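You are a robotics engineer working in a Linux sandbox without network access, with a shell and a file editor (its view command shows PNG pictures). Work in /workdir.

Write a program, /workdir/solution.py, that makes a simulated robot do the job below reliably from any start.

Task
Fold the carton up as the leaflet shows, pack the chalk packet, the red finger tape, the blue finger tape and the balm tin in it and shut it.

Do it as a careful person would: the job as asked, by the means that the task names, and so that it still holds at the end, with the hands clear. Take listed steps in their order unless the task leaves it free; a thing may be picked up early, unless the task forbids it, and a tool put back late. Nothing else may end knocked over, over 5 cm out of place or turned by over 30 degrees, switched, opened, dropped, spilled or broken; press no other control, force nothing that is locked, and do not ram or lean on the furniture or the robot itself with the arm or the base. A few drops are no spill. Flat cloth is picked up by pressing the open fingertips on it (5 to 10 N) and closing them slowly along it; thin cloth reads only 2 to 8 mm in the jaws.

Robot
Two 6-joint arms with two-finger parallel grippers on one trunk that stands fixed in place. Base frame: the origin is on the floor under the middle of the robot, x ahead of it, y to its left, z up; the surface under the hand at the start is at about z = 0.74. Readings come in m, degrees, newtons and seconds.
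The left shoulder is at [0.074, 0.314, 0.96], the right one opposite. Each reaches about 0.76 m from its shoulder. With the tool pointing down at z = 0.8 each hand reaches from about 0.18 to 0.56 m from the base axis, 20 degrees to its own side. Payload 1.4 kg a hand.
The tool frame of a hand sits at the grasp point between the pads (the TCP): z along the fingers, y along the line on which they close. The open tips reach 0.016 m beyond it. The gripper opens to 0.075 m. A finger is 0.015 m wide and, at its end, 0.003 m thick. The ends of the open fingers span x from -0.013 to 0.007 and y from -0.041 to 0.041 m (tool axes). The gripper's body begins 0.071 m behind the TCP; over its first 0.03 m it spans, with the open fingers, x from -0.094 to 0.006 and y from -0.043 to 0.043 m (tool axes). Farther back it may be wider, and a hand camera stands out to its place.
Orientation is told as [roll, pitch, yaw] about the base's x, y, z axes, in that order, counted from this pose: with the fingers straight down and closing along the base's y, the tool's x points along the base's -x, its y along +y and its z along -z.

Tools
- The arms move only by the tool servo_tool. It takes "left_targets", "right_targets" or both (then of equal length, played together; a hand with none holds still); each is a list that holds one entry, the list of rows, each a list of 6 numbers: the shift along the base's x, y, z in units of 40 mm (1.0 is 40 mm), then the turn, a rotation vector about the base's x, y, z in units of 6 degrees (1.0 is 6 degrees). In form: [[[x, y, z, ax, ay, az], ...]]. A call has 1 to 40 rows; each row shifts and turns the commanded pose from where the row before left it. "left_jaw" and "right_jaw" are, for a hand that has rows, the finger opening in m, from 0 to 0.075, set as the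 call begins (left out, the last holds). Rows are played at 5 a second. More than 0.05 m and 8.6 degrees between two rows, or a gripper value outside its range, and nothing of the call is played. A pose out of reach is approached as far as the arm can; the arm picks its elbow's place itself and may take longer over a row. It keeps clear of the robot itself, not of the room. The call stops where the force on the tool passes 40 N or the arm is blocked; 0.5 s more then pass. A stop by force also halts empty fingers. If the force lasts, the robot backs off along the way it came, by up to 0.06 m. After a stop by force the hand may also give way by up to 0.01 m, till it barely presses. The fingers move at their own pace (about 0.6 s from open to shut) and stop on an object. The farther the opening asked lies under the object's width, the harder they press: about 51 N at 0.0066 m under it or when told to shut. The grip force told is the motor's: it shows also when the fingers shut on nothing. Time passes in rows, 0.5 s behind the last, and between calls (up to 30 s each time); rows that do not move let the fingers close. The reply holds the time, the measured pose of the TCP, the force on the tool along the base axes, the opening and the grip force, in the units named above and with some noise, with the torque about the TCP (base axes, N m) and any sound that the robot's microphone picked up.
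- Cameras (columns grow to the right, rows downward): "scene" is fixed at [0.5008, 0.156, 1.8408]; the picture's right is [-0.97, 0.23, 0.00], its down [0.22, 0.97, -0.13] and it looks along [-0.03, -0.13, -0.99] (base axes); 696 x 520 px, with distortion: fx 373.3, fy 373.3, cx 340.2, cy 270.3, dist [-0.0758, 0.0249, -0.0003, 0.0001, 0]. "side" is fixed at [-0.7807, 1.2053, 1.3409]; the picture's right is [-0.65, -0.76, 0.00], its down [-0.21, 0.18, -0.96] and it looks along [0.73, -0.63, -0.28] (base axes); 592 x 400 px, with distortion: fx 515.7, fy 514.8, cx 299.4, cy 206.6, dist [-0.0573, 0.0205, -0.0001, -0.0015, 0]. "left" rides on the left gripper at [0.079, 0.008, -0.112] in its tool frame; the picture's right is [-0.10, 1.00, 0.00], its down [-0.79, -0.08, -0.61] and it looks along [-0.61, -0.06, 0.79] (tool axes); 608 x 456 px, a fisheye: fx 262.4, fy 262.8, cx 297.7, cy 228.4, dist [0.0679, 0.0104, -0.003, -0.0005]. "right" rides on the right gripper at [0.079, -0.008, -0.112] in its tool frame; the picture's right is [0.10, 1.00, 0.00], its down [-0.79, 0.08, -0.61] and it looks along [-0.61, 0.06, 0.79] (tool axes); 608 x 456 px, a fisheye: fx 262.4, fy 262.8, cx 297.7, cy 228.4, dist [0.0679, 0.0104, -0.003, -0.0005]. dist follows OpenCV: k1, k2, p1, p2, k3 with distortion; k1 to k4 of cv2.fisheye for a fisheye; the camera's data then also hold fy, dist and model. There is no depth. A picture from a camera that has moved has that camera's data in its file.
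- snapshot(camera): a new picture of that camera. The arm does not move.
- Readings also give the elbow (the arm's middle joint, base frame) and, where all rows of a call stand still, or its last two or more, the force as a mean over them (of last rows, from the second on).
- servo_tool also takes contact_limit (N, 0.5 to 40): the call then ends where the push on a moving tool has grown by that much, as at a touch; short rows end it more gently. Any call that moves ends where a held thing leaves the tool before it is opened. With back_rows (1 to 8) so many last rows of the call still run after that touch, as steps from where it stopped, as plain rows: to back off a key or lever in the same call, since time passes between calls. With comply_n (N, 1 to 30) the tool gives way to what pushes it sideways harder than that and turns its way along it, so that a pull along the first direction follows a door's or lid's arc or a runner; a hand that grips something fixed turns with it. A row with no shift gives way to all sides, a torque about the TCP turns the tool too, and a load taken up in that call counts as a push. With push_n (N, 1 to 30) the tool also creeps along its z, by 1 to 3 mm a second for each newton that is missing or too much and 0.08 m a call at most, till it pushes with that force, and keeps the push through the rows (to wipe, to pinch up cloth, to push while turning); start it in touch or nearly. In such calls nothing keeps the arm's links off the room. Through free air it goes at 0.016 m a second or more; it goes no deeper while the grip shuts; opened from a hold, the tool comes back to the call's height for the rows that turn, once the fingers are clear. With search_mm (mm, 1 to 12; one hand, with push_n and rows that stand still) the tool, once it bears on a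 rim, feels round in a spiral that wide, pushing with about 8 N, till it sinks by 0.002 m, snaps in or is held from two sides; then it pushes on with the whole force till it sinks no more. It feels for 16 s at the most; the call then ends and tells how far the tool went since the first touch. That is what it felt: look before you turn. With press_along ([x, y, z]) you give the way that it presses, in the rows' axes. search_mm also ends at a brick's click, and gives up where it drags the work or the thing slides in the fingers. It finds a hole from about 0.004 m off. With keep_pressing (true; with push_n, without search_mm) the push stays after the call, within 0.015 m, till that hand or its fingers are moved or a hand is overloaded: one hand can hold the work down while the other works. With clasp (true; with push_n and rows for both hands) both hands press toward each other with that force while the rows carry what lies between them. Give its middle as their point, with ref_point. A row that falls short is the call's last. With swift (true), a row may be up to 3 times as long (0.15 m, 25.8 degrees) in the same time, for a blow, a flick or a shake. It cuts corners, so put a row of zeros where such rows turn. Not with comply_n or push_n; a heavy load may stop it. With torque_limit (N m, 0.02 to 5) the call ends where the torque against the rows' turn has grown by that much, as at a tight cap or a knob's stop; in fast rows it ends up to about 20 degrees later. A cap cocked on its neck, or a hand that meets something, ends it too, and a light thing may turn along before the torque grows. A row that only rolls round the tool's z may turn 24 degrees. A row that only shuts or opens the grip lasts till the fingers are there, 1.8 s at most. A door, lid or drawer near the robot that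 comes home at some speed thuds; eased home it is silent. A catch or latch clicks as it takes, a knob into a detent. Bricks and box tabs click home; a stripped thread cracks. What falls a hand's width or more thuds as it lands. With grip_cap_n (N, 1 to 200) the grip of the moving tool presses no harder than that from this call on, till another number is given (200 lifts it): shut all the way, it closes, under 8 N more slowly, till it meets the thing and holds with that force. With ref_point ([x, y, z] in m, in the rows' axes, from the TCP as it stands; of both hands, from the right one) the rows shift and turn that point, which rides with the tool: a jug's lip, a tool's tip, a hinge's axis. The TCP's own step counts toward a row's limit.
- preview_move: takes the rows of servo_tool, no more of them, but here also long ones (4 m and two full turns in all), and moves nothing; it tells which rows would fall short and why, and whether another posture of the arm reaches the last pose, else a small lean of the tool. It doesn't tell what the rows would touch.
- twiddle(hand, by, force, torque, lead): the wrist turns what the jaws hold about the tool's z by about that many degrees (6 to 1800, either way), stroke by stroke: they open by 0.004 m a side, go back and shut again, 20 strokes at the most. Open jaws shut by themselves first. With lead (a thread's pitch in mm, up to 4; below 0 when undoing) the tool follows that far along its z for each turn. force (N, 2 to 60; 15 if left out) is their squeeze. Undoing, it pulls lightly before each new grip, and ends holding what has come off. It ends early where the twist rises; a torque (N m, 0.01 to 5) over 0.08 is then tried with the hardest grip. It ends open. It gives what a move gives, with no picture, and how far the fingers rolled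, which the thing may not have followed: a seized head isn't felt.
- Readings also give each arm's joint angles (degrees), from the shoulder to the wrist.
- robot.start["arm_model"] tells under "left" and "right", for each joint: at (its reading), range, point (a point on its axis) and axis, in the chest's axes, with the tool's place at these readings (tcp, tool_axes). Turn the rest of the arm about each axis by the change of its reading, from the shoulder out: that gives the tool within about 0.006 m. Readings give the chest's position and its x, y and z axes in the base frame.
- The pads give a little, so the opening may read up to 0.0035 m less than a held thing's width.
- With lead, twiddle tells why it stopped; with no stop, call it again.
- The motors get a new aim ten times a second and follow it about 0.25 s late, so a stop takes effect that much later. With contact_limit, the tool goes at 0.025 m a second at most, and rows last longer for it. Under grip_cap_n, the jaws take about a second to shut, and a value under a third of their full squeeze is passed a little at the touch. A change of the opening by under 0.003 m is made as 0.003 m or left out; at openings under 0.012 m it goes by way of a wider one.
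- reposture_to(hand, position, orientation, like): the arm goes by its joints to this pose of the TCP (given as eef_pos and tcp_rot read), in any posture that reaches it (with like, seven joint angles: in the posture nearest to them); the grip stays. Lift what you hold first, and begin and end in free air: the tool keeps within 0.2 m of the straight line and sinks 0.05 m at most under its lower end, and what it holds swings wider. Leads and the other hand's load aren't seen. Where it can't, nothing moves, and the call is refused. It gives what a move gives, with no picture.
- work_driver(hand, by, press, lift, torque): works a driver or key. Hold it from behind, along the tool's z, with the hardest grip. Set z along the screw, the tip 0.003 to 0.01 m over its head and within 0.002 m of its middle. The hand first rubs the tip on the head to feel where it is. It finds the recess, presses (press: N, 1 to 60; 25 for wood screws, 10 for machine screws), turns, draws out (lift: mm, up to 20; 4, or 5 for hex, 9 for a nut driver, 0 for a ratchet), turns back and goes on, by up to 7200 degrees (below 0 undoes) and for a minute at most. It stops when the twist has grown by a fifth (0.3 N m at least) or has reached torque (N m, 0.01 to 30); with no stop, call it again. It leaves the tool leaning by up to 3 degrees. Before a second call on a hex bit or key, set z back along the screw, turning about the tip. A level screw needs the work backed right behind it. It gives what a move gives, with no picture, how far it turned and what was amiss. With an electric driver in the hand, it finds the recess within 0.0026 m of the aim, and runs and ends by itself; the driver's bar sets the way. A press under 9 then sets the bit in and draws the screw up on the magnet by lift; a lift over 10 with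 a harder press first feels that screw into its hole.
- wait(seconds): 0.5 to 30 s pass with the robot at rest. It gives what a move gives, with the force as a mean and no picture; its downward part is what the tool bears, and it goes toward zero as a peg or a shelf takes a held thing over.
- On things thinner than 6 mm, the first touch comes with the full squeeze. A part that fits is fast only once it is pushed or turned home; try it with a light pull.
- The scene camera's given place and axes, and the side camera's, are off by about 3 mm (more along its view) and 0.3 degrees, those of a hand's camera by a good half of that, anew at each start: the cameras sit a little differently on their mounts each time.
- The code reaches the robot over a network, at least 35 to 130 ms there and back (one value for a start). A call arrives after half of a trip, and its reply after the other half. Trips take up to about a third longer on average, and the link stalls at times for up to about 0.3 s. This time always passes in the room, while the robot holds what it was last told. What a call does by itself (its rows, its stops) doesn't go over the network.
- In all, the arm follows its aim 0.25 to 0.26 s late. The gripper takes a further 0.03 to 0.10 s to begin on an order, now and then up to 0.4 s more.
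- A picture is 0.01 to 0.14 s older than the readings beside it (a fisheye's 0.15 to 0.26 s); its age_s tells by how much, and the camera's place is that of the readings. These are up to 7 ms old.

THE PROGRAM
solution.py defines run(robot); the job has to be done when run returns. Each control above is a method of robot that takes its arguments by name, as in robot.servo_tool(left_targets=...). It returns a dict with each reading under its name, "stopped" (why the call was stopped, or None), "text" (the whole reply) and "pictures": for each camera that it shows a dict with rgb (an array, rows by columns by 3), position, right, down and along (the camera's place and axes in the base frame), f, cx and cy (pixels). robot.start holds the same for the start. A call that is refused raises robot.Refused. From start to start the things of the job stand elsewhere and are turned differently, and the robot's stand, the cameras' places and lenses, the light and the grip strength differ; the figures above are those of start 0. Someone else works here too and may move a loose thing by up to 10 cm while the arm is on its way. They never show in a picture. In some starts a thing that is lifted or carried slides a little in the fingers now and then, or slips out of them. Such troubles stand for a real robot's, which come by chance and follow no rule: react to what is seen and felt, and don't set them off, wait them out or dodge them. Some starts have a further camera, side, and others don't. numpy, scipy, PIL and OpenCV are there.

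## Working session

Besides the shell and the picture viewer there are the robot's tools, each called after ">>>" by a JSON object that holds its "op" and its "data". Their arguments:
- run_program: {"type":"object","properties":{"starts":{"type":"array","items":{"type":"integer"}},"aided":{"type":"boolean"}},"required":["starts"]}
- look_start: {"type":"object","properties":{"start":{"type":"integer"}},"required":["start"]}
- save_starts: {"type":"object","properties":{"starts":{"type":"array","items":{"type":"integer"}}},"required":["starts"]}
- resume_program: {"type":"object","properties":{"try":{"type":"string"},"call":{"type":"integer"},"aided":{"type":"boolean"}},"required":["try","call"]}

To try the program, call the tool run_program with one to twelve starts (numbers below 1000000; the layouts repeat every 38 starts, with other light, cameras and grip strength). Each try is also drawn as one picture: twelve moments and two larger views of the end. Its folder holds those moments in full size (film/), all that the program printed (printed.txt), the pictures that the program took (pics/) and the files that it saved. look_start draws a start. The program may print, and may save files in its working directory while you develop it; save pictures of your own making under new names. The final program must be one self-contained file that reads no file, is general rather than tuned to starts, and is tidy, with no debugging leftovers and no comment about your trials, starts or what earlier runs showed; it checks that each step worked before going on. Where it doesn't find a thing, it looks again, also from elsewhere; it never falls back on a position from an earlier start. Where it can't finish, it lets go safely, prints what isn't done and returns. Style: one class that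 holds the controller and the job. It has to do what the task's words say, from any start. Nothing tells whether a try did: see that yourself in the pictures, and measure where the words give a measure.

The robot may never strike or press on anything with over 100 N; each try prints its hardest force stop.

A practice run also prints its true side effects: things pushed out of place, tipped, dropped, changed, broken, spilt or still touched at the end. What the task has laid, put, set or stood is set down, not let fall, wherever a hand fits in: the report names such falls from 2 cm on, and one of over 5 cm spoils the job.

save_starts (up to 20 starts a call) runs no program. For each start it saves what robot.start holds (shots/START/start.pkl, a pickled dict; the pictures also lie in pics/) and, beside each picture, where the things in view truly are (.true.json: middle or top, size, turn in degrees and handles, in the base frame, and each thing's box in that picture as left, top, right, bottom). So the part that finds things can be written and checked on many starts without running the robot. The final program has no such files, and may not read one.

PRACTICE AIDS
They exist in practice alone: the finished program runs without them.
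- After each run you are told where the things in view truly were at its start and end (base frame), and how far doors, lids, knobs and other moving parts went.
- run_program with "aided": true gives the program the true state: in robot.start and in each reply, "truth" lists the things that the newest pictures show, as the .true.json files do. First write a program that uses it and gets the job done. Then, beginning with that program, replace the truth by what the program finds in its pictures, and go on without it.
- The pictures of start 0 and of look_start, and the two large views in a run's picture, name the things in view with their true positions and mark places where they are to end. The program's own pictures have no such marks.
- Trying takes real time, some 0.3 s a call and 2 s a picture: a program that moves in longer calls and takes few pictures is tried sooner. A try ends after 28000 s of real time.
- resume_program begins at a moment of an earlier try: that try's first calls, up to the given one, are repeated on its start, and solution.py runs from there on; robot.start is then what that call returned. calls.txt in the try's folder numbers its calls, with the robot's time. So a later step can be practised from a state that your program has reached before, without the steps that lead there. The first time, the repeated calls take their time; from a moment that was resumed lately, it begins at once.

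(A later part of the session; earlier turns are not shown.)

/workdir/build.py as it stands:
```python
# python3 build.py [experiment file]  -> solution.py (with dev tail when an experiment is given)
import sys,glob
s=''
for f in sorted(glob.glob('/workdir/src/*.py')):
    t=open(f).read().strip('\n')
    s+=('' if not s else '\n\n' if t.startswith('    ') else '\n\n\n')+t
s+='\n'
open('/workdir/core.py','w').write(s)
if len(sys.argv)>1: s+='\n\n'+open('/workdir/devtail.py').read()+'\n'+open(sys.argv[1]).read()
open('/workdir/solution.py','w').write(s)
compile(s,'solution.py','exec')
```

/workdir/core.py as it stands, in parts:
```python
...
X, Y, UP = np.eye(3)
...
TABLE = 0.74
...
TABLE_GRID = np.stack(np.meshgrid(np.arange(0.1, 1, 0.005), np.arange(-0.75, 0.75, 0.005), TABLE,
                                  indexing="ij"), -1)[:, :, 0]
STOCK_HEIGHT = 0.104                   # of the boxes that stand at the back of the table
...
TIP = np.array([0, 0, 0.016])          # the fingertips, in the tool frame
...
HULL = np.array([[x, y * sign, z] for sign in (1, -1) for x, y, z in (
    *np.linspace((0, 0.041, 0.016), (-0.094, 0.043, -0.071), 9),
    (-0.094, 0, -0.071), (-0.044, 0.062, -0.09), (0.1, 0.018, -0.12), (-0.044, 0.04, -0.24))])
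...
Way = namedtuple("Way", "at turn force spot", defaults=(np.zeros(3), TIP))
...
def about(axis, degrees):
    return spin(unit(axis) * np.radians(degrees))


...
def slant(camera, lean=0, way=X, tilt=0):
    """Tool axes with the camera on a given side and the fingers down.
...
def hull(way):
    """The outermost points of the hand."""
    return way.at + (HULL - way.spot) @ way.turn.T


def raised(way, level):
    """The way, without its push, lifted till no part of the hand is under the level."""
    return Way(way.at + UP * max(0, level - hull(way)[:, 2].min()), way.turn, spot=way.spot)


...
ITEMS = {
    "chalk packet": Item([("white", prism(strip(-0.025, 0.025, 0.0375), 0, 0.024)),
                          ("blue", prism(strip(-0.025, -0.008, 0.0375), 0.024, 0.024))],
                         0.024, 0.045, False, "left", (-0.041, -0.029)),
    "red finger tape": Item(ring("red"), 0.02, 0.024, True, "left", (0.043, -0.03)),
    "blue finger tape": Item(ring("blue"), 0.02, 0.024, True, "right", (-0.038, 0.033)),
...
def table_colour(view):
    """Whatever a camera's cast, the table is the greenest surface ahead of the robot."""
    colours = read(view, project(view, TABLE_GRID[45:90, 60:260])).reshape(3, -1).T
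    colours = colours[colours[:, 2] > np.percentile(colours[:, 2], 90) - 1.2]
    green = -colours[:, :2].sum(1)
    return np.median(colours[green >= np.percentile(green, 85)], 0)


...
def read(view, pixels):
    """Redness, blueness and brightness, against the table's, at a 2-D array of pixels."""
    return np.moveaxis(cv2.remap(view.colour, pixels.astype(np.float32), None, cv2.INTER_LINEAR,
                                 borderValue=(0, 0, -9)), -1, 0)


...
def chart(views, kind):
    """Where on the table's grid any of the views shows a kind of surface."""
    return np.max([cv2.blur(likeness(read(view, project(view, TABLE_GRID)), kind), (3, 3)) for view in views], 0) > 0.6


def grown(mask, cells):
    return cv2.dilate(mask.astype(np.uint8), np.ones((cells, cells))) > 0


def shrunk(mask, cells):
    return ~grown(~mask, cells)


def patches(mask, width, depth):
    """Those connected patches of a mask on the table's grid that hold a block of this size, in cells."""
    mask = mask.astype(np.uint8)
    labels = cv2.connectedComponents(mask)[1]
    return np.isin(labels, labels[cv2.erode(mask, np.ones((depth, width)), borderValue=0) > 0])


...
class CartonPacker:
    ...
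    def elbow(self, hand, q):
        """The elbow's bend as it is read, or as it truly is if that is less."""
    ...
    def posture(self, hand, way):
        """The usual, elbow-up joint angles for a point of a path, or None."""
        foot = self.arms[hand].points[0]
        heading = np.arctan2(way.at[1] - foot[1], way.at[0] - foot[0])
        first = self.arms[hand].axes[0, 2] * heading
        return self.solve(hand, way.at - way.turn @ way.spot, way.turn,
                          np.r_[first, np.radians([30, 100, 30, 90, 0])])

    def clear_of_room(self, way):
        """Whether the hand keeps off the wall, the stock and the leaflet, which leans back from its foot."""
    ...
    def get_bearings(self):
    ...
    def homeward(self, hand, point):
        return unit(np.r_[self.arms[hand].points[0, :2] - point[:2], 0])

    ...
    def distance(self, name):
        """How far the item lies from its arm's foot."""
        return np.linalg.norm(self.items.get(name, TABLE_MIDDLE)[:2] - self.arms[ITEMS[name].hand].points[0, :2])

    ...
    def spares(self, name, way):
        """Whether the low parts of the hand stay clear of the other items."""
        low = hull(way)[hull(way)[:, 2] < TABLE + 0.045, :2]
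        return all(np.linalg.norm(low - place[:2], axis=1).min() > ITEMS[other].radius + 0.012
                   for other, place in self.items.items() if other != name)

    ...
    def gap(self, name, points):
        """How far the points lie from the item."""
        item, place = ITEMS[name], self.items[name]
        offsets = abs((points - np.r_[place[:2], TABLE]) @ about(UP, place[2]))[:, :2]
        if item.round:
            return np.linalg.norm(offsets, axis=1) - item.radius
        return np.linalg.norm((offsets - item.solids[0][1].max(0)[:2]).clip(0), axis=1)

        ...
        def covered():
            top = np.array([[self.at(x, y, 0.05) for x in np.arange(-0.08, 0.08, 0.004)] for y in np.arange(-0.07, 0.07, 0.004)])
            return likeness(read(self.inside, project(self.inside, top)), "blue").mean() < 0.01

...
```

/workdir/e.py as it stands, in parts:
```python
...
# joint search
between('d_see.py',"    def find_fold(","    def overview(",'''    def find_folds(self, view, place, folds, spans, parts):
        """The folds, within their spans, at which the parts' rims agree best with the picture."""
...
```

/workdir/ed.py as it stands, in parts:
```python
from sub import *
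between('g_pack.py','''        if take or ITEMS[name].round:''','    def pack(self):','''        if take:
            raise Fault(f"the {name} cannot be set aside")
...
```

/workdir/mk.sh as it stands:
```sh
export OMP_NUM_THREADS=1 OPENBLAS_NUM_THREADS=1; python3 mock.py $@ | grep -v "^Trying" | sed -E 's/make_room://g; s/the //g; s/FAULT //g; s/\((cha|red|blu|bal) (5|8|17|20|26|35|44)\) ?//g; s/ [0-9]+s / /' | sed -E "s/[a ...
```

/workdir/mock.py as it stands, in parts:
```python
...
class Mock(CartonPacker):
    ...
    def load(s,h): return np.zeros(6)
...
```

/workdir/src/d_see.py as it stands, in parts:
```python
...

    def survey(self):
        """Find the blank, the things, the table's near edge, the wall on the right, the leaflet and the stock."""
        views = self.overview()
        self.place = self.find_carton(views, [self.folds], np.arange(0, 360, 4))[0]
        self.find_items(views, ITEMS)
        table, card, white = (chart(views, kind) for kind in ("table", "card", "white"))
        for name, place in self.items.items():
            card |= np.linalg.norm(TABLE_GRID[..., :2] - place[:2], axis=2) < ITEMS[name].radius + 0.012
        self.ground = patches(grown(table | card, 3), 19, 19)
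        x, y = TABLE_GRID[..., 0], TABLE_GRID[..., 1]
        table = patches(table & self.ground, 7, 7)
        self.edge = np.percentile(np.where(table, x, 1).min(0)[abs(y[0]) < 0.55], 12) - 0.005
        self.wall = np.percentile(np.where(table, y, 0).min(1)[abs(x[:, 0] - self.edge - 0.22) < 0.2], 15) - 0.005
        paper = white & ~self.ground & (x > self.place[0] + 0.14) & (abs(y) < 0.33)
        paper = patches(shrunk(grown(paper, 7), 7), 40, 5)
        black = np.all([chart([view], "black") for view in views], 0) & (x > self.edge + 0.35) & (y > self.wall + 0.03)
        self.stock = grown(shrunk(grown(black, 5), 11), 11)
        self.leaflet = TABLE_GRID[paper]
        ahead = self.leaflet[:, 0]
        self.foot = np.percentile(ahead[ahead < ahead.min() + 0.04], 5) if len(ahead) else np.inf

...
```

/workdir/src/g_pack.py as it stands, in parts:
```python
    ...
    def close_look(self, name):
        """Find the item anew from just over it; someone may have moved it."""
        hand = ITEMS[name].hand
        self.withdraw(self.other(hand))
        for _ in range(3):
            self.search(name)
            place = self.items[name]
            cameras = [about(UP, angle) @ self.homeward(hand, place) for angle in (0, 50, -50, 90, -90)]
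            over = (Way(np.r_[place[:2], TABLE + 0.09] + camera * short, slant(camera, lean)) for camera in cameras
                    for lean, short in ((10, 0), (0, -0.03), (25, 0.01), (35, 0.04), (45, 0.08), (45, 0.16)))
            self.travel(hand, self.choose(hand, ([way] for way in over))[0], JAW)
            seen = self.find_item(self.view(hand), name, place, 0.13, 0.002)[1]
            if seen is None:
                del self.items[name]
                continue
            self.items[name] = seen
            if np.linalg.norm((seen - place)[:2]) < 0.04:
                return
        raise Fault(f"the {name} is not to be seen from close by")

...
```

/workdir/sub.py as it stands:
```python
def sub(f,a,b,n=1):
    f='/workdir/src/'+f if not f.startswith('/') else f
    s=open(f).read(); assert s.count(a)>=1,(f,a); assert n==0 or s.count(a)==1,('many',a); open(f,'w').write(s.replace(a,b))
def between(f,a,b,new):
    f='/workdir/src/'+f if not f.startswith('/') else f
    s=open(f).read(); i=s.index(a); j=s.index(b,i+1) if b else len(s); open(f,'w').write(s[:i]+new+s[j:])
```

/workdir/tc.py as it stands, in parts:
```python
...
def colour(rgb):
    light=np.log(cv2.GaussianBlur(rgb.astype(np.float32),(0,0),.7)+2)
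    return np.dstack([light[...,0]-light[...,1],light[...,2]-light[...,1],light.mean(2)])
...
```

View /workdir/m1.png

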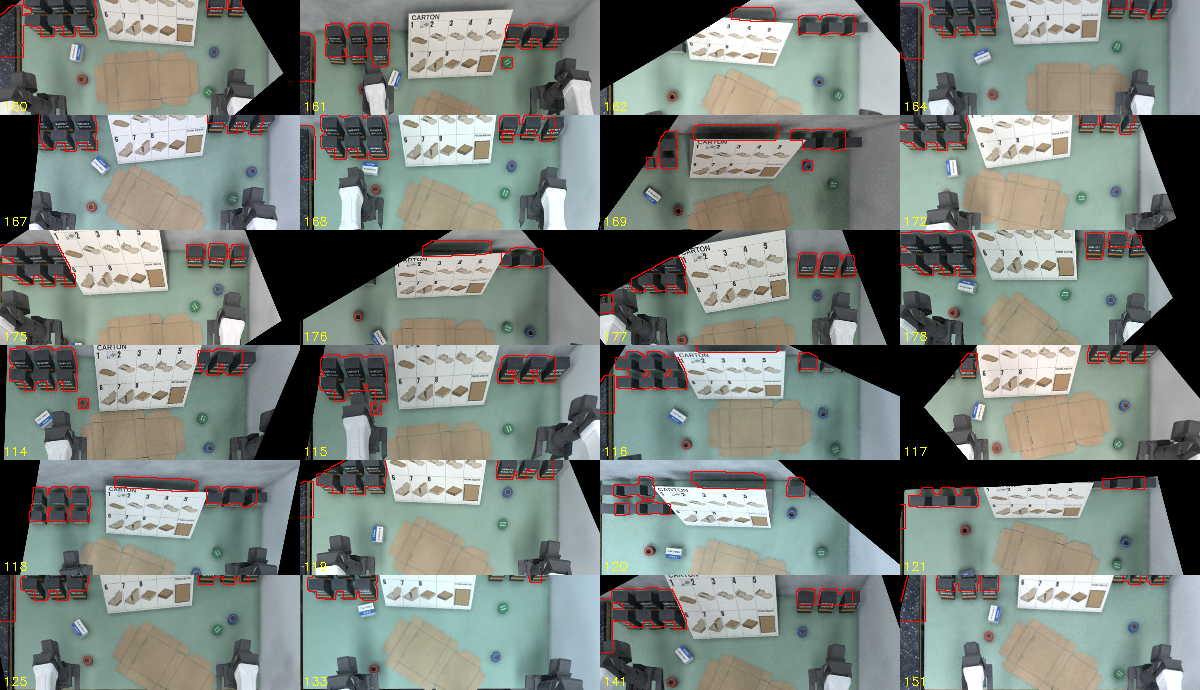

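```bash
cd /workdir && cat > e1.py <<'E'
from sub import *
sub('d_see.py','''        for name, place in self.items.items():
            card |= np.linalg.norm(TABLE_GRID[..., :2] - place[:2], axis=2) < ITEMS[name].radius + 0.012
        self.ground = patches(grown(table | card, 3), 19, 19)
''','''        self.ground = patches(grown(table | card | self.covered(), 3), 19, 19)
''')
sub('d_see.py','''        self.stock = grown(shrunk(grown(black, 5), 11), 11)
''','''        self.stock = grown(shrunk(grown(black & ~self.covered(), 5), 11), 13)
''')
sub('d_see.py','''    def survey(self):
''','''    def covered(self):
        """Where on the table's grid the items lie."""
        cells = np.zeros(TABLE_GRID.shape[:2], bool)
        for name, place in self.items.items():
            cells |= np.linalg.norm(TABLE_GRID[..., :2] - place[:2], axis=2) < ITEMS[name].radius + 0.012
        return cells

    def survey(self):
''')
sub('g_pack.py','''            self.items[name] = seen
            if np.linalg.norm((seen - place)[:2]) < 0.04:
''','''            self.items[name] = seen
            self.stock &= ~self.covered()
            if np.linalg.norm((seen - place)[:2]) < 0.04:
''')
E
python3 e1.py && python3 build.py; sed -n 1,200p mock.py; time ./mk.sh 1 0 9 26
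```

```text
# kinematic mock: no physics, truth for vision; reports Faults and hull conflicts
import sys,json,pickle,traceback
from off import *
import os; SEED=int(os.environ.get('SEED',0))
class Ref(Exception): pass
class Mock(CartonPacker):
    def __init__(s,n):
        class R: start=pickle.load(open(f'/workdir/shots/{n}/start.pkl','rb')); Refused=Ref
        s.w={h:JAW for h in HANDS}; s.n=n; s.out=[]; s.rowsn=0; s.stage=''; s.carrying=None; s.seenw=set(); s.ready=False
        super().__init__(R); s.ready=True; s.rng=np.random.default_rng(n+SEED)
        for a in s.arms.values(): a.error=s.rng.normal(size=len(ARM_ERROR))*ARM_ERROR*.8
        d=json.load(open(f'/workdir/shots/{n}/pics/000_scene.true.json')); T=d if isinstance(d,list) else d['things']
        for c in 'side','left','right':
            try: d=json.load(open(f'/workdir/shots/{n}/pics/000_{c}.true.json')); T+=d if isinstance(d,list) else d['things']
            except FileNotFoundError: pass
        s.true={}
        for t in T:
            if 'centre' not in t or 'yaw' not in t: continue
            k=t['name']; k=('red ' if t['centre'][1]>0 else 'blue ')+k if k=='finger tape' else k
            s.true.setdefault(k,np.r_[t['centre'][:2],t['yaw']])
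    def joints(s,h): return s.arms[h].goal if s.ready else super().joints(h)
    def load(s,h): return np.zeros(6)
    def width(s,h): return s.w[h]
    def call(s,control,**a):
        if control=='snapshot': return s.robot.start
        return dict(text='',stopped=None)
    def peer(s,*a):
        super().peer(*a); return s.view('scene') if s.stage=='shut' else None
    def view(s,c): return super().view(c) if c=='scene' or s.stage=='get_bearings' else None
    def note(s,v,u): pass
    def bring(s,x):
        if x not in (s.bench[0],s.first_bench[0]): s.out.append(f'[{s.stage[-5:]} {x:.3f}]')
        super().bring(x); s.place=np.r_[x,s.bench[1:]]+s.rng.uniform(-1,1,3)*[.006,.012,2.5]
    def warn(s,*a):
        k=(s.stage,a[0])
        if k not in s.seenw: s.seenw.add(k); s.out.append(f'{s.stage}:'+' '.join(str(x) for x in a))
    def send(s,commands,extras):
        for h,cs in commands.items():
            s.arms[h].command=cs[-1]; s.rowsn+=len(cs)/len(commands)+3/len(commands)
            if h+'_jaw' in extras: s.w[h]=max(extras[h+'_jaw'],.048 if s.carrying else 0)
    def play(s,plans,*a,**k):
        for h,plan in plans.items():
            for r in plan:
                tcp,turn=s.true_pose(h,r[:6]); H=hull(Way(tcp,turn,spot=np.zeros(3))); H[[0,5]]=tcp+(np.array([[0,1,0],[0,-1,0]])*(s.w[h]/2+.003)+TIP)@turn.T
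                if H[:,1].min()<s.wall: s.warn('wall',round(H[:,1].min()-s.wall,3))
                if not s.clear_of_room(Way(tcp,turn,spot=np.zeros(3))): s.warn('room',h[0],tcp.round(2))
                if H[:,2].min()<TABLE-.002: s.warn('table',round(H[:,2].min()-TABLE,3))
                if (tcp+GRIPPER_CORNERS@turn.T)[:,0].min()<CHEST_FRONT-.005: s.warn('chest',h[0],tcp.round(2))
                if r[2]<np.radians(22): s.warn('stretch',h[0],tcp.round(2))
                for name,p in s.items.items():
                    if name!=s.carrying and name not in s.inbox and any(np.linalg.norm(q[:2]-p[:2])<ITEMS[name].radius+.004 and q[2]<TABLE+.028 for q in H): s.warn('hit '+name[:4],h[0])
        super().play(plans,*a,**k)
    inbox=()
    def survey(s):
        super().survey(); s.edge=.16 if s.n in(4,9,25) else s.edge; s.ground=(TABLE_GRID[...,0]>s.edge)&(TABLE_GRID[...,0]<s.edge+.55)&(TABLE_GRID[...,1]>s.wall); s.place=s.true['carton'].copy(); s.items={k:s.true[k].copy() for k in ITEMS if k in s.true}
        if s.n==4: s.leaflet=TABLE_GRID[(TABLE_GRID[...,0]>.54)&(TABLE_GRID[...,0]<.75)&(abs(TABLE_GRID[...,1])<.22)]
        for k in ITEMS: s.items.setdefault(k,np.array([.33,.45,0]))
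    def find_item(s,v,name,c,span,cell):
        if v is not None: return super().find_item(v,name,c,span,cell)
        return (1,s.items[name]) if np.linalg.norm(s.items[name][:2]-c[:2])<span else (0,None)
    def calibrate(s,hand,spread):
        for k in range(12): s.move({hand:s.viewpoint(hand,spread,k<5)},step=.025,degrees=7)
        return True
    def recover(s):
        x=sys.exc_info()[1]
        if x and not(isinstance(x,OutOfReach) and traceback.extract_tb(x.__traceback__)[0].name=='act_or_slide'): s.warn('FAULT',x,[f.name for f in traceback.extract_tb(x.__traceback__)][2:5]); s.carrying=None
        super().recover()
    def carry(s,name,take,put):
        s.carrying=name; s.out.append(f"({name[:3]} {np.degrees(np.arccos(-take.turn[2,2])):.0f})"); super().carry(name,take,put); s.carrying=None
        if np.linalg.norm(put.at[:2]-s.place[:2])<.07: s.inbox=(*s.inbox,name)
    def draw_near(s,name): s.carrying=name; s.out.append("(turn)"); super().draw_near(name); s.carrying=None
    def which(s,c):
        return min(('right side','left side','inner wall','right wing','left wing','flap'),key=lambda p:abs((c.at-s.at(0,0))@(about(UP,s.place[2])@PANELS[p].outward)-PANELS[p].crease)+(('wing' in p)!=((c.at-s.at(0,0))@s.lidward>.15) and p!='flap'))
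    def start_fold(s,h,c,*a): super().start_fold(h,c,*a); s.folds[s.which(c)]=22
    def swing(s,h,c,*a,**k): super().swing(h,c,*a,**k); p=s.which(c); s.folds[p]=56 if p=='flap' else 92
    def fold_ear(s,hand,sign): s.ear=f"{SIDE_NAMES[sign]} {'back' if hand==s.back else 'front'} ear"; super().fold_ear(hand,sign)
    def right_side(s,sign): s.folds[f'{SIDE_NAMES[sign]} side']=82; super().right_side(sign)
    def start_ear(s,*a): super().start_ear(*a); s.folds[s.ear]=45
    def squeeze_ear(s,*a): super().squeeze_ear(*a); s.folds[s.ear]=88
    def lift_front(s): super().lift_front(); s.folds['front wall']=45
    def roll_front(s):
        s.place_of=lambda *a:np.zeros(3)
        try: super().roll_front()
        finally: del s.place_of
    def press_wall_top(s): super().press_wall_top(); s.clicks+=2
    def lift_lid(s): super().lift_lid(); s.folds['back wall']=18
    def work(s):
        for name,step in s.steps():
            s.stage=step.__name__
            try: step()
            except Fault as f: s.out.append(f'GAVE UP {f}'); break
def one(n):
    c=Mock(n)
    try: c.work()
    except Exception as x: c.out.append(repr(x)+str([(f.name,f.lineno) for f in traceback.extract_tb(x.__traceback__)][-3:]))
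    return f'{n}: {c.rowsn/5:.0f}s '+' '.join(c.out)
if __name__=='__main__':
    from multiprocessing import Pool
    with Pool() as p:
        for r in p.imap(one,[int(a) for a in sys.argv[1:]] or range(38)): print(r[:420],flush=True)
1: fold_ears:table -0.017 fold_back:table -0.008 (turn) pack:work is too far for left hand ['set_aside', 'draw_near', 'draw_near'] (turn) (turn) (turn) (turn) (turn) (turn) (turn) GAVE UP red finger tape does not get into carton
0: fold_ears:table -0.018 fold_back:table -0.008 
9: fold_ears:table -0.018 fold_back:table -0.008 
26: fold_ears:table -0.018 fold_back:table -0.008 (cha 51) 
real	0m58.972s
user	1m36.057s
sys	0m0.168s
```

```bash
cd /workdir && python3 - <<'E'
import re
s=open('mock.py').read()
s=s.replace("H[[0,5]]=tcp+(np.array([[0,1,0],[0,-1,0]])*(s.w[h]/2+.003)+TIP)@turn.T","G=HULL.copy(); k=[*range(8),*range(13,21)]; G[k,1]=np.sign(G[k,1])*(s.w[h]/2+.003); H=tcp+G@turn.T")
open('mock.py','w').write(s)
E
cat > t5.py <<'E'
from mock import *
c=Mock(1); c.stage='get_bearings'; c.get_bearings()
print({k:v.round(3) for k,v in c.items.items()}, c.edge, c.foot, c.wall)
name='red finger tape'; p=c.items[name]; print(c.distance(name))
for i in range(int((p[0]-.1)/.005)+22,int((p[0]-.1)/.005)-6,-1):
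    j0=int((p[1]+.75)/.005)
    lf=np.zeros(TABLE_GRID.shape[:2],bool); ij=np.rint((c.leaflet-TABLE_GRID[0,0])[:,:2]/.005).astype(int); lf[ij[:,0],ij[:,1]]=1
    print(''.join('#' if c.stock[i,j] else 'L' if lf[i,j] else 'o' if c.covered()[i,j] else '.' for j in range(j0+35,j0-35,-1)))
hw=c.homeward('left',p)
for lean in (-10,0,8,17,26,35,44):
    out=[]
    for ang in (0,30,-30,60,-60,90,-90,120,-120,150,-150,180):
        w=Way(np.r_[p[:2],TABLE+.006],slant(about(UP,ang)@hw,lean))
        q=c.posture('left',w); q2=c.posture('left',raised(w,TABLE+.055))
        out.append(f"{ang}:"+('r' if q is None or q2 is None or c.elbow('left',q2)<np.radians(28) else '')+('' if c.clear_of_room(w) else 'c')+('' if c.spares(name,w) else 's'))
    print(lean,*out)
E
python3 t5.py
```

```text
Traceback (most recent call last):
  File "/workdir/t5.py", line 2, in <module>
    c=Mock(1); c.stage='get_bearings'; c.get_bearings()
                                       ~~~~~~~~~~~~~~^^
  File "/workdir/core.py", line 994, in get_bearings
    self.persist("the cameras do not agree on where the carton is", lambda: None, lambda: not unlearnt, learn, 3)
    ~~~~~~~~~~~~^^^^^^^^^^^^^^^^^^^^^^^^^^^^^^^^^^^^^^^^^^^^^^^^^^^^^^^^^^^^^^^^^^^^^^^^^^^^^^^^^^^^^^^^^^^^^^^^^
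  File "/workdir/core.py", line 479, in persist
    act(attempt)
    ~~~^^^^^^^^^
  File "/workdir/core.py", line 985, in learn
    self.survey()
    ~~~~~~~~~~~^^
  File "/workdir/mock.py", line 55, in survey
    super().survey(); s.edge=.16 if s.n in(4,9,25) else s.edge; s.ground=(TABLE_GRID[...,0]>s.edge)&(TABLE_GRID[...,0]<s.edge+.55)&(TABLE_GRID[...,1]>s.wall); s.place=s.true['carton'].copy(); s.items={k:s.true[k].copy() for k in ITEMS if k in s.true}
    ~~~~~~~~~~~~~~^^
  File "/workdir/core.py", line 911, in survey
    views = self.overview()
  File "/workdir/core.py", line 870, in overview
    self.rise(hand, TABLE + 0.19)
    ~~~~~~~~~^^^^^^^^^^^^^^^^^^^^
  File "/workdir/core.py", line 1044, in rise
    self.move({hand: [raised(here, 0), self.lifted(hand, here, level)]})
    ~~~~~~~~~^^^^^^^^^^^^^^^^^^^^^^^^^^^^^^^^^^^^^^^^^^^^^^^^^^^^^^^^^^^
  File "/workdir/core.py", line 672, in move
    self.play({hand: self.line(hand, [ways] if isinstance(ways, Way) else ways, step, degrees)
    ~~~~~~~~~^^^^^^^^^^^^^^^^^^^^^^^^^^^^^^^^^^^^^^^^^^^^^^^^^^^^^^^^^^^^^^^^^^^^^^^^^^^^^^^^^
  File "/workdir/mock.py", line 52, in play
    super().play(plans,*a,**k)
    ~~~~~~~~~~~~^^^^^^^^^^^^^^
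TypeError: core.CartonPacker.play() argument after ** must be a mapping, not list
```

```bash
cd /workdir && sed -i 's/k=\[\*range(8),\*range(13,21)\]; G\[k,1\]=np.sign(G\[k,1\])/ix=[*range(8),*range(13,21)]; G[ix,1]=np.sign(G[ix,1])/' mock.py && python3 t5.py
```

```text
{'chalk packet': array([0.356, 0.427, 0.   ]), 'red finger tape': array([  0.598,   0.365, 120.   ]), 'blue finger tape': array([   0.313,   -0.38 , -115.   ]), 'balm tin': array([   0.492,   -0.286, -161.   ])} 0.19000000000000009 0.6050000000000004 -0.5449999999999998
0.541754949902629
################################################..LLLLLLLLLLLLLLLLLLLL
################################################..LLLLLLLLLLLLLLLLLLLL
#################################################..LLLLLLLLLLLLLLLLLLL
#################################################..LLLLLLLLLLLLLLLLLLL
#################################################..LLLLLLLLLLLLLLLLLLL
#################################################...LLLLLLLLLL........
#################################################...LLLLLLLLLL........
#######....######################################....LLLLLLLL.........
#######.....#####################################....LLLLLLL..........
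#######.....#####################################.....LLLLLL..........
#######.....#####################################.....LLLLLL..........
#######.....#####################################.....LLLLLL..........
#######.....#####################################......LLLLL..........
............#####################################......LLLLL..........
............################.####################.......LLLL.........L
............###############..###################........LLLLL.......LL
.............................####################........LLLLLLLLLLLLL
............................#######################......LLLLLLLLLLLLL
............................########################.....LLLLLLLLLLLLL
............................#########################....LLLLLLLLLLLLL
............................###########################..LLLLLLLLLLLLL
............................############################.LLLLLLLLLLLLL
............................#############################.............
...........................##############################.............
.........................################################.............
.........................################################.............
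.........................################################.............
.........................################################.............
-10 0:rc 30:rc -30:rc 60:rc -60:rc 90:rc -90:rc 120:c -120:c 150:rc -150:rc 180:rc
0 0:rc 30:rc -30:rc 60:rc -60:rc 90:rc -90:rc 120:rc -120:rc 150:rc -150:rc 180:rc
8 0:rc 30:rc -30:rc 60:rc -60:rc 90:rc -90:rc 120:rc -120:rc 150:rc -150:rc 180:rc
17 0:c 30:c -30:c 60:rc -60:rc 90:rc -90:rc 120:rc -120:rc 150:rc -150:rc 180:rc
26 0:c 30:c -30:c 60:c -60:c 90:rc -90:rc 120:rc -120:rc 150:rc -150:rc 180:rc
35 0:c 30:c -30:c 60:c -60:c 90:rc -90:rc 120:rc -120:rc 150:rc -150:rc 180:rc
44 0:c 30:c -30:c 60:c -60:c 90:rc -90:rc 120:rc -120:rc 150:rc -150:rc 180:rc
```

```bash
cd /workdir && cat tr.py | head -30; python3 - <<'E'
s=open('/workdir/mock.py').read()
s=s.replace("    inbox=()\n","""    inbox=()
    def overview(s):
        V=super().overview()
        import glob,tr
        ds=[d for d in sorted(glob.glob('runs/1[0-9][0-9]_start*')) if int(d.split('start')[1])%38==s.n and len(glob.glob(d+'/p000*sc.pkl'))>1]
        if s.stage!='get_bearings' or not ds: return V
        V=[tr.load(f)[0] for f in sorted(glob.glob(ds[-1]+'/p00*sc.pkl'))[:2]]
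        for v in V:
            t=table_colour(v); v.colour=v.colour-t; v.colour-=np.median(v.colour[(abs(v.colour)<[.06,.06,.8]).all(2)],0); v.bare=-9,9
        return V
""")
open('/workdir/mock.py','w').write(s)
E
python3 t5.py
```

```text
from off import *
import glob,time,os
def load(f):
    d=pickle.load(open(f,'rb')); rgb=cv2.imread(f[:-3]+'png')[...,::-1]
    light=np.log(cv2.GaussianBlur(rgb.astype(np.float32),(0,0),.7)+2)
    v=SimpleNamespace(**d['view']); v.colour=np.dstack([light[...,0]-light[...,1],light[...,2]-light[...,1],light.mean(2)])-d['table']; v.rgb=rgb
    if 'seed' in d or os.environ.get('NEW'):
        t=v.colour[(abs(v.colour)<[.06,.06,.8]).all(2)]; v.colour=v.colour-(np.median(t,0) if len(t)>3000 else 0)
    v.colour=v.colour.astype(np.float32)
    if not hasattr(v,'bare'): v.bare=getattr(v,'edge',0),9
    d['unsure']=pickle.load(open(f[:-3]+'uns','rb')) if os.path.exists(f[:-3]+'uns') else None
    return v,d
def draw(v,place,folds,sc=1,text=''):
    im=np.ascontiguousarray(np.clip(255*(v.rgb[...,::-1]/255.)**.75,0,255).astype(np.uint8)); im=cv2.resize(im,None,fx=sc,fy=sc,interpolation=cv2.INTER_CUBIC)
    s=seek_rims(v,*panel_frames(place,folds),2)
    if s:
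        for p,f,cl in zip(s.pixels,s.found,s.clear): cv2.circle(im,tuple(((p+.5)*sc).astype(int).tolist()),1,(0,255,0) if f>.5 else (0,0,255) if cl>.5 else (255,0,0),-1)
    cv2.putText(im,text,(3,16),0,.55,(0,255,255),1)
    return im
def sheet(ims,cols,out='m1.png',sc=1):
    H=max(i.shape[0] for i in ims);W=max(i.shape[1] for i in ims)
    ims=[cv2.copyMakeBorder(i,0,H-i.shape[0],0,W-i.shape[1],0) for i in ims]
    while len(ims)%cols: ims.append(ims[0]*0)
    cv2.imwrite(out,cv2.resize(np.vstack([np.hstack(ims[i:i+cols]) for i in range(0,len(ims),cols)]),None,fx=sc,fy=sc,interpolation=cv2.INTER_AREA))
{'chalk packet': array([0.356, 0.427, 0.   ]), 'red finger tape': array([  0.598,   0.365, 120.   ]), 'blue finger tape': array([   0.313,   -0.38 , -115.   ]), 'balm tin': array([   0.492,   -0.286, -161.   ])} 0.1950000000000001 0.6150000000000004 -0.5549999999999998
0.541754949902629
################################################.........LLLLLLLLLLLLL
################################################.........LLLLLLLLLLLLL
################################################.........LLLLLLLLLLLLL
################################################.........LLLLLLLLLL...
###########......................###############.........LLLLLLLLL....
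###########......................###############..........LLLLLL......
###########......................###############..........LLLLL.......
###########......................###############..........LLLLL.......
######...........................###############..........LLLLL.......
######...........................###############..........LLLLL.......
######...........................###############..........LLLLL.......
######...........................###############..........LLLLL.......
######...........................###############..........LLLLL.......
######...........................###############..........LLLLLLLLLLLL
#####............................##############...........LLLLLLLLLLLL
................................ooooooo...................LLLLLLLLLLLL
...............................ooooooooo...................LLLLLLLLLLL
..............................ooooooooooo..................LLLLLLLLLLL
.............................ooooooooooooo.................LLLLLLLLLLL
.............................ooooooooooooo.................LLLLLLLLLLL
............................ooooooooooooooo.................L.........
............................ooooooooooooooo...........................
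............................ooooooooooooooo...........................
............................ooooooooooooooo...........................
.............................ooooooooooooo............................
.............................ooooooooooooo............................
..............................ooooooooooo.............................
...............................ooooooooo..............................
-10 0:rc 30:rc -30:rc 60:rc -60:rc 90:rc -90:rc 120: -120:c 150:r -150:r 180:r
0 0:rc 30:rc -30:rc 60:rc -60:rc 90:rc -90:rc 120:r -120:rc 150:r -150:r 180:r
8 0:rc 30:rc -30:rc 60:rc -60:rc 90:rc -90:rc 120:r -120:rc 150:r -150:r 180:r
17 0:c 30:c -30: 60:rc -60:rc 90:rc -90:rc 120:r -120:rc 150:r -150:r 180:r
26 0:c 30:c -30: 60:c -60:c 90:rc -90:rc 120:r -120:rc 150:rc -150:rc 180:rc
35 0: 30:c -30: 60:c -60:c 90:rc -90:rc 120:rc -120:rc 150:rc -150:rc 180:rc
44 0: 30: -30: 60:c -60: 90:rc -90:rc 120:rc -120:rc 150:rc -150:rc 180:rc
```

```bash
cd /workdir && cat > e1.py <<'E'
from sub import *
sub('d_see.py','''        black = np.all([chart([view], "black") for view in views], 0) & (x > self.edge + 0.35) & (y > self.wall + 0.03)
        self.stock = grown(shrunk(grown(black & ~self.covered(), 5), 11), 13)
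''','''        hidden = white & ~paper         # by an arm, in one of the views
        black = np.all([chart([view], "black") | hidden for view in views], 0) & chart(views, "black") & ~self.covered()
        self.stock = grown(shrunk(grown(black & (x > self.edge + 0.35) & (y > self.wall + 0.03), 5), 11), 13)
''')
E
python3 e1.py && python3 build.py && python3 t5.py | head -22; (./mk.sh > mk.out 2>&1 &)
```

```text
{'chalk packet': array([0.356, 0.427, 0.   ]), 'red finger tape': array([  0.598,   0.365, 120.   ]), 'blue finger tape': array([   0.313,   -0.38 , -115.   ]), 'balm tin': array([   0.492,   -0.286, -161.   ])} 0.1950000000000001 0.6150000000000004 -0.5549999999999998
0.541754949902629
################################################.........LLLLLLLLLLLLL
################################################.........LLLLLLLLLLLLL
################################################.........LLLLLLLLLLLLL
################################################.........LLLLLLLLLL...
################################################.........LLLLLLLLL....
################################################..........LLLLLL......
################################################..........LLLLL.......
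################################################..........LLLLL.......
######....######################################..........LLLLL.......
######....######################################..........LLLLL.......
######....######################################..........LLLLL.......
######....######################################..........LLLLL.......
######....######################################..........LLLLL.......
######....#################.####################..........LLLLLLLLLLLL
#####.....################...##################...........LLLLLLLLLLLL
................................ooooooo...................LLLLLLLLLLLL
...............................ooooooooo...................LLLLLLLLLLL
..............................ooooooooooo..................LLLLLLLLLLL
.............................ooooooooooooo.................LLLLLLLLLLL
.............................ooooooooooooo.................LLLLLLLLLLL
```

>>> {"op": "run_program", "data": {"starts": [153]}}

```text
start 153: the program ran to its end; ended at 1684 s after 1515 calls; force stops 0; side effects: none; picture: runs/146_start153/film.png
truly, at the start (base frame, m): carton middle [0.377, 0.118, 0.741], turned -174.0 degrees; chalk packet middle [0.356, 0.427, 0.752], turned 0.0 degrees; carton inside top [0.378, 0.116, 0.743], turned -174.0 degrees; finger tape middle [0.598, 0.365, 0.75], turned 120.0 degrees; finger tape middle [0.313, -0.38, 0.75], turned -115.0 degrees; balm tin middle [0.492, -0.286, 0.75], turned -161.0 degrees; carton front wall middle [0.367, 0.223, 0.741], turned to -0.0 degrees (shut 90.0, open 0.0); carton wall top middle [0.364, 0.251, 0.741], turned to -0.0 degrees (shut 90.0, open 0.0); carton inner wall middle [0.361, 0.278, 0.741], turned to -0.0 degrees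 (shut 90.0, open 0.0); carton right front ear middle [0.246, 0.212, 0.741], turned to -0.0 degrees (shut 90.0, open 0.0); carton right side middle [0.257, 0.105, 0.741], turned to 0.0 degrees (shut 90.0, open 0.0); carton left front ear middle [0.487, 0.237, 0.741], turned to -0.0 degrees (shut 90.0, open 0.0); carton left side middle [0.498, 0.13, 0.741], turned to 0.0 degrees (shut 90.0, open 0.0); carton back wall middle [0.388, 0.012, 0.741], turned to -0.0 degrees (shut 90.0, open 0.0); carton right back ear middle [0.268, 0.0, 0.741], turned to 0.0 degrees (shut 90.0, open 0.0); carton lid flap middle [0.408, -0.185, 0.741], turned to 0.0 degrees (shut 90.0, open 0.0)
truly, at the end (base frame, m): carton middle [0.422, 0.077, 0.741], turned 179.0 degrees; chalk packet middle [0.381, 0.049, 0.755], turned 0.0 degrees; carton inside top [0.422, 0.076, 0.743], turned 179.0 degrees; finger tape middle [0.464, 0.051, 0.753], turned 21.0 degrees; finger tape middle [0.383, 0.118, 0.753], turned -11.0 degrees; balm tin middle [0.465, 0.112, 0.753], turned -100.0 degrees; carton wall top middle [0.423, 0.156, 0.791], turned to 88.9 degrees (shut 90.0, open 0.0); carton front wall middle [0.423, 0.159, 0.766], turned to 89.4 degrees (shut 90.0, open 0.0); carton inner wall middle [0.423, 0.152, 0.767], turned to 90.3 degrees (shut 90.0, open 0.0); carton lid flap middle [0.423, 0.147, 0.766], turned to 85.7 degrees (shut 90.0, open 0.0); carton right side middle [0.326, 0.079, 0.766], turned to 90.4 degrees (shut 90.0, open 0.0); carton right lid wing middle [0.33, 0.074, 0.77], turned to 90.7 degrees (shut 90.0, open 0.0); carton left front ear middle [0.49, 0.155, 0.766], turned to 89.6 degrees (shut 90.0, open 0.0); carton lid middle [0.422, 0.07, 0.788], turned to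 94.0 degrees (shut 90.0, open 0.0); carton left lid wing middle [0.513, 0.072, 0.77], turned to 93.8 degrees (shut 90.0, open 0.0); carton left side middle [0.519, 0.076, 0.766], turned to 90.0 degrees (shut 90.0, open 0.0)
truly, parts that move: carton front wall turns from 90 (shut) to 0 (open) degrees: -0 at the start, -0.1 to 91.2 on the way, 89.4 at the end; carton wall top turns from 90 (shut) to 0 (open) degrees: -0 at the start, -0 to 97.8 on the way, 88.9 at the end; carton inner wall turns from 90 (shut) to 0 (open) degrees: -0 at the start, -0.1 to 110.8 on the way, 90.3 at the end; carton right front ear turns from 90 (shut) to 0 (open) degrees: -0 at the start, -69.3 to 165.7 on the way, 89.6 at the end; carton right side turns from 90 (shut) to 0 (open) degrees: 0 at the start, 0 to 158 on the way, 90.4 at the end; carton left front ear turns from 90 (shut) to 0 (open) degrees: -0 at the start, -36.2 to 165.7 on the way, 89.6 at the end; carton left side turns from 90 (shut) to 0 (open) degrees: 0 at the start, 0 to 148.5 on the way, 90 at the end; carton back wall turns from 90 (shut) to 0 (open) degrees: -0 at the start, -0.1 to 90.5 on the way, 87.5 at the end
```

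View /workdir/runs/146_start153/film.png

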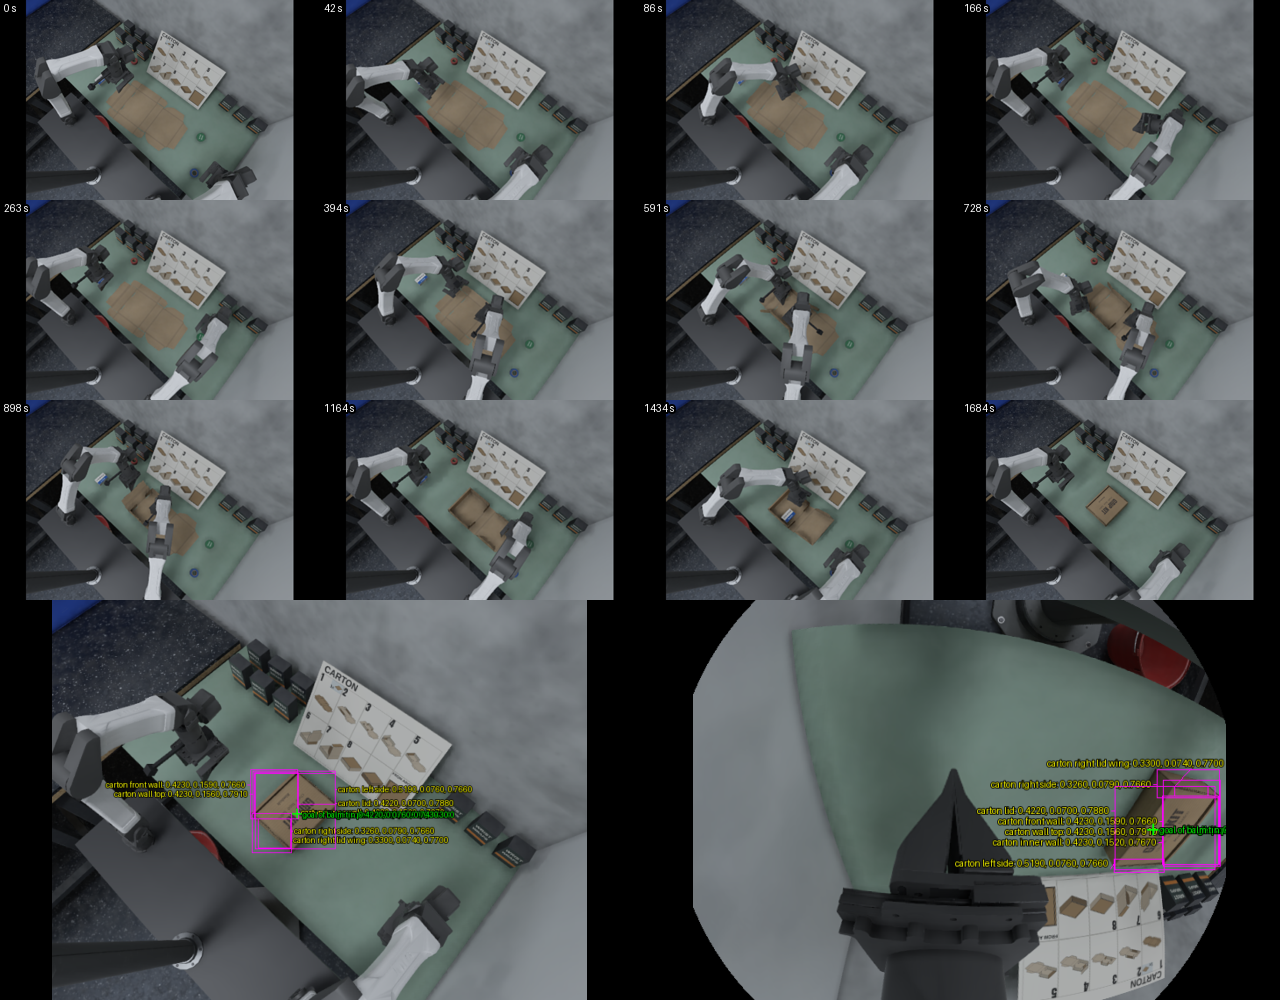

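```bash
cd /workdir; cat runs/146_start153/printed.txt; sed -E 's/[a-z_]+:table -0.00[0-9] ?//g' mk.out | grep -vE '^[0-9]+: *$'
```

```text
1: [sides 0.373] (red 32) 
3: [sides 0.414] 
5: (blu 51) 
8: (cha 32) 
11: [sides 0.464] [e_lid 0.459] (blu 38) 
12: pack:stretch r [0.38 0.09 0.84] (bal 38)
13: [sides 0.414] 
14: [sides 0.414] 
15: (blu 32) 
17: get_bearings:chest l [0.27 0.02 0.96] (blu 32) 
18: (blu 32) 
19: [sides 0.464] [e_lid 0.461] (turn) pack:work is too far for left hand ['set_aside', 'draw_near', 'draw_near'] (turn) (turn) (turn) (turn) (turn) (turn) (turn) GAVE UP chalk packet does not get into carton
20: get_bearings:chest l [0.23 0.48 1.02] (cha 32) 
22: (bal 32)
23: pack:room r [ 0.54 -0.34  0.84] shut:room l [0.46 0.17 0.81]
25: [_ears 0.380] [_ears 0.362] [_ears 0.341] [e_lid 0.357] [e_lid 0.377] 
26: (cha 51) 
29: (bal 32)
31: [sides 0.414] (blu 48) 
32: [sides 0.414] (cha 48) (bal 38)
33: [sides 0.414] 
34: [sides 0.459] [e_lid 0.440] [e_lid 0.454] 
37: [sides 0.464] [e_lid 0.448] [e_lid 0.460] (blu 32) 
```

```bash
cd /workdir && cat > t5.py <<'E'
from mock import *
c=Mock(19); c.stage='get_bearings'; c.get_bearings()
print({k:v.round(3) for k,v in c.items.items()}, c.edge, c.foot, c.wall)
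name='chalk packet'; p=c.items[name]; print(c.distance(name))
G=c.gap(name,TABLE_GRID.reshape(-1,3)).reshape(TABLE_GRID.shape[:2])
for i in range(int((p[0]-.1)/.005)+22,int((p[0]-.1)/.005)-6,-1):
    j0=int((p[1]+.75)/.005)
    print(''.join('#' if c.stock[i,j] else 'O' if G[i,j]==0 else 'o' if c.covered()[i,j] else '.' for j in range(j0+35,j0-35,-1)))
item,place=ITEMS[name],p
homeward, axes = c.homeward(item.hand, place), about(UP, place[2]).T[:2]
pull = max([*axes, *-axes], key=homeward.dot)
depth = (item.solids[0][1][:, :2] @ axes @ pull).max()
hook = np.r_[place[:2], TABLE + item.height - 0.008] - pull * (depth + 0.017)
print(hook,pull)
for tilt in 35,45,50,55,59:
  for sign in 1,-1:
    w=Way(hook,slant(sign * np.cross(UP, homeward), 0, -homeward, tilt)); q=c.posture('left',w)
    H=hull(w); ce=np.rint((H-TABLE_GRID[0,0])[:,:2]/.005).astype(int); bad=c.stock[ce[:,0],ce[:,1]]&(H[:,2]<TABLE+STOCK_HEIGHT)
    print(tilt,sign,None if q is None else round(np.degrees(c.elbow('left',q))),np.nonzero(bad)[0])
E
python3 t5.py; grep -n "hull(\|HULL" src/*.py
```

```text
{'chalk packet': array([  0.736,   0.405, -78.   ]), 'red finger tape': array([  0.445,   0.372, -85.   ]), 'blue finger tape': array([  0.502,  -0.229, -83.   ]), 'balm tin': array([  0.742,  -0.264, 109.   ])} 0.3500000000000002 0.7600000000000006 -0.4999999999999998
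0.6841059859407751
##############################################........................
##############################################........................
##############################################........................
#####....#####################################........................
#####....#####################################........................
#####....#####################################........................
####.....#####################################........................
####.....#####################################........................
####.....#####################################........................
####.....################.####################........................
####.....###############....#################.........................
.............................###############..........................
..............................ooooooooooo.............................
............................ooooooooooooooo...........................
...........................ooooooooooooooooo..........................
..........................ooooooooooooooooooo.........................
..........................oooooooooooooOOOooo.........................
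.........................oooooooooOOOOOOOOoooo........................
.........................ooooOOOOOOOOOOOOOoooo........................
........................oooOOOOOOOOOOOOOOOOoooo.......................
........................oooOOOOOOOOOOOOOOOOoooo.......................
........................ooooOOOOOOOOOOOOOOOoooo.......................
........................ooooOOOOOOOOOOOOOOOoooo.......................
........................ooooOOOOOOOOOOOOOOOoooo.......................
........................ooooOOOOOOOOOOOOOOOOooo.......................
.........................ooooOOOOOOOOOOOOOOOoo........................
.........................ooooOOOOOOOOOOOoooooo........................
.........................ooooOOOOOOooooooooooo........................
[0.777 0.414 0.756] [-0.978 -0.208 -0.   ]
35 1 None [13 14 15]
35 -1 None [0 1 2 3 4]
45 1 None [13 14]
45 -1 None [0 1 2 3]
50 1 None [13 14]
50 -1 None [0 1 2]
55 1 30 [13 14]
55 -1 32 [0 1]
59 1 39 [13]
59 -1 40 [0 1]
src/a_head.py:34:HULL = np.array([[x, y * sign, z] for sign in (1, -1) for x, y, z in (
src/a_head.py:119:def hull(way):
src/a_head.py:121:    return way.at + (HULL - way.spot) @ way.turn.T
src/a_head.py:126:    return Way(way.at + UP * max(0, level - hull(way)[:, 2].min()), way.turn, spot=way.spot)
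src/c_arm.py:71:        points = hull(way)
src/e_about.py:48:        if here.force.any() or hull(here)[:, 2].min() < level - 0.004:
src/e_about.py:96:        homeward, level = self.homeward(hand, way.at), hull(way)[:, 2].min() + 0.025 * (self.misses % 3)
src/g_pack.py:64:        low = hull(way)[hull(way)[:, 2] < TABLE + 0.045, :2]
```

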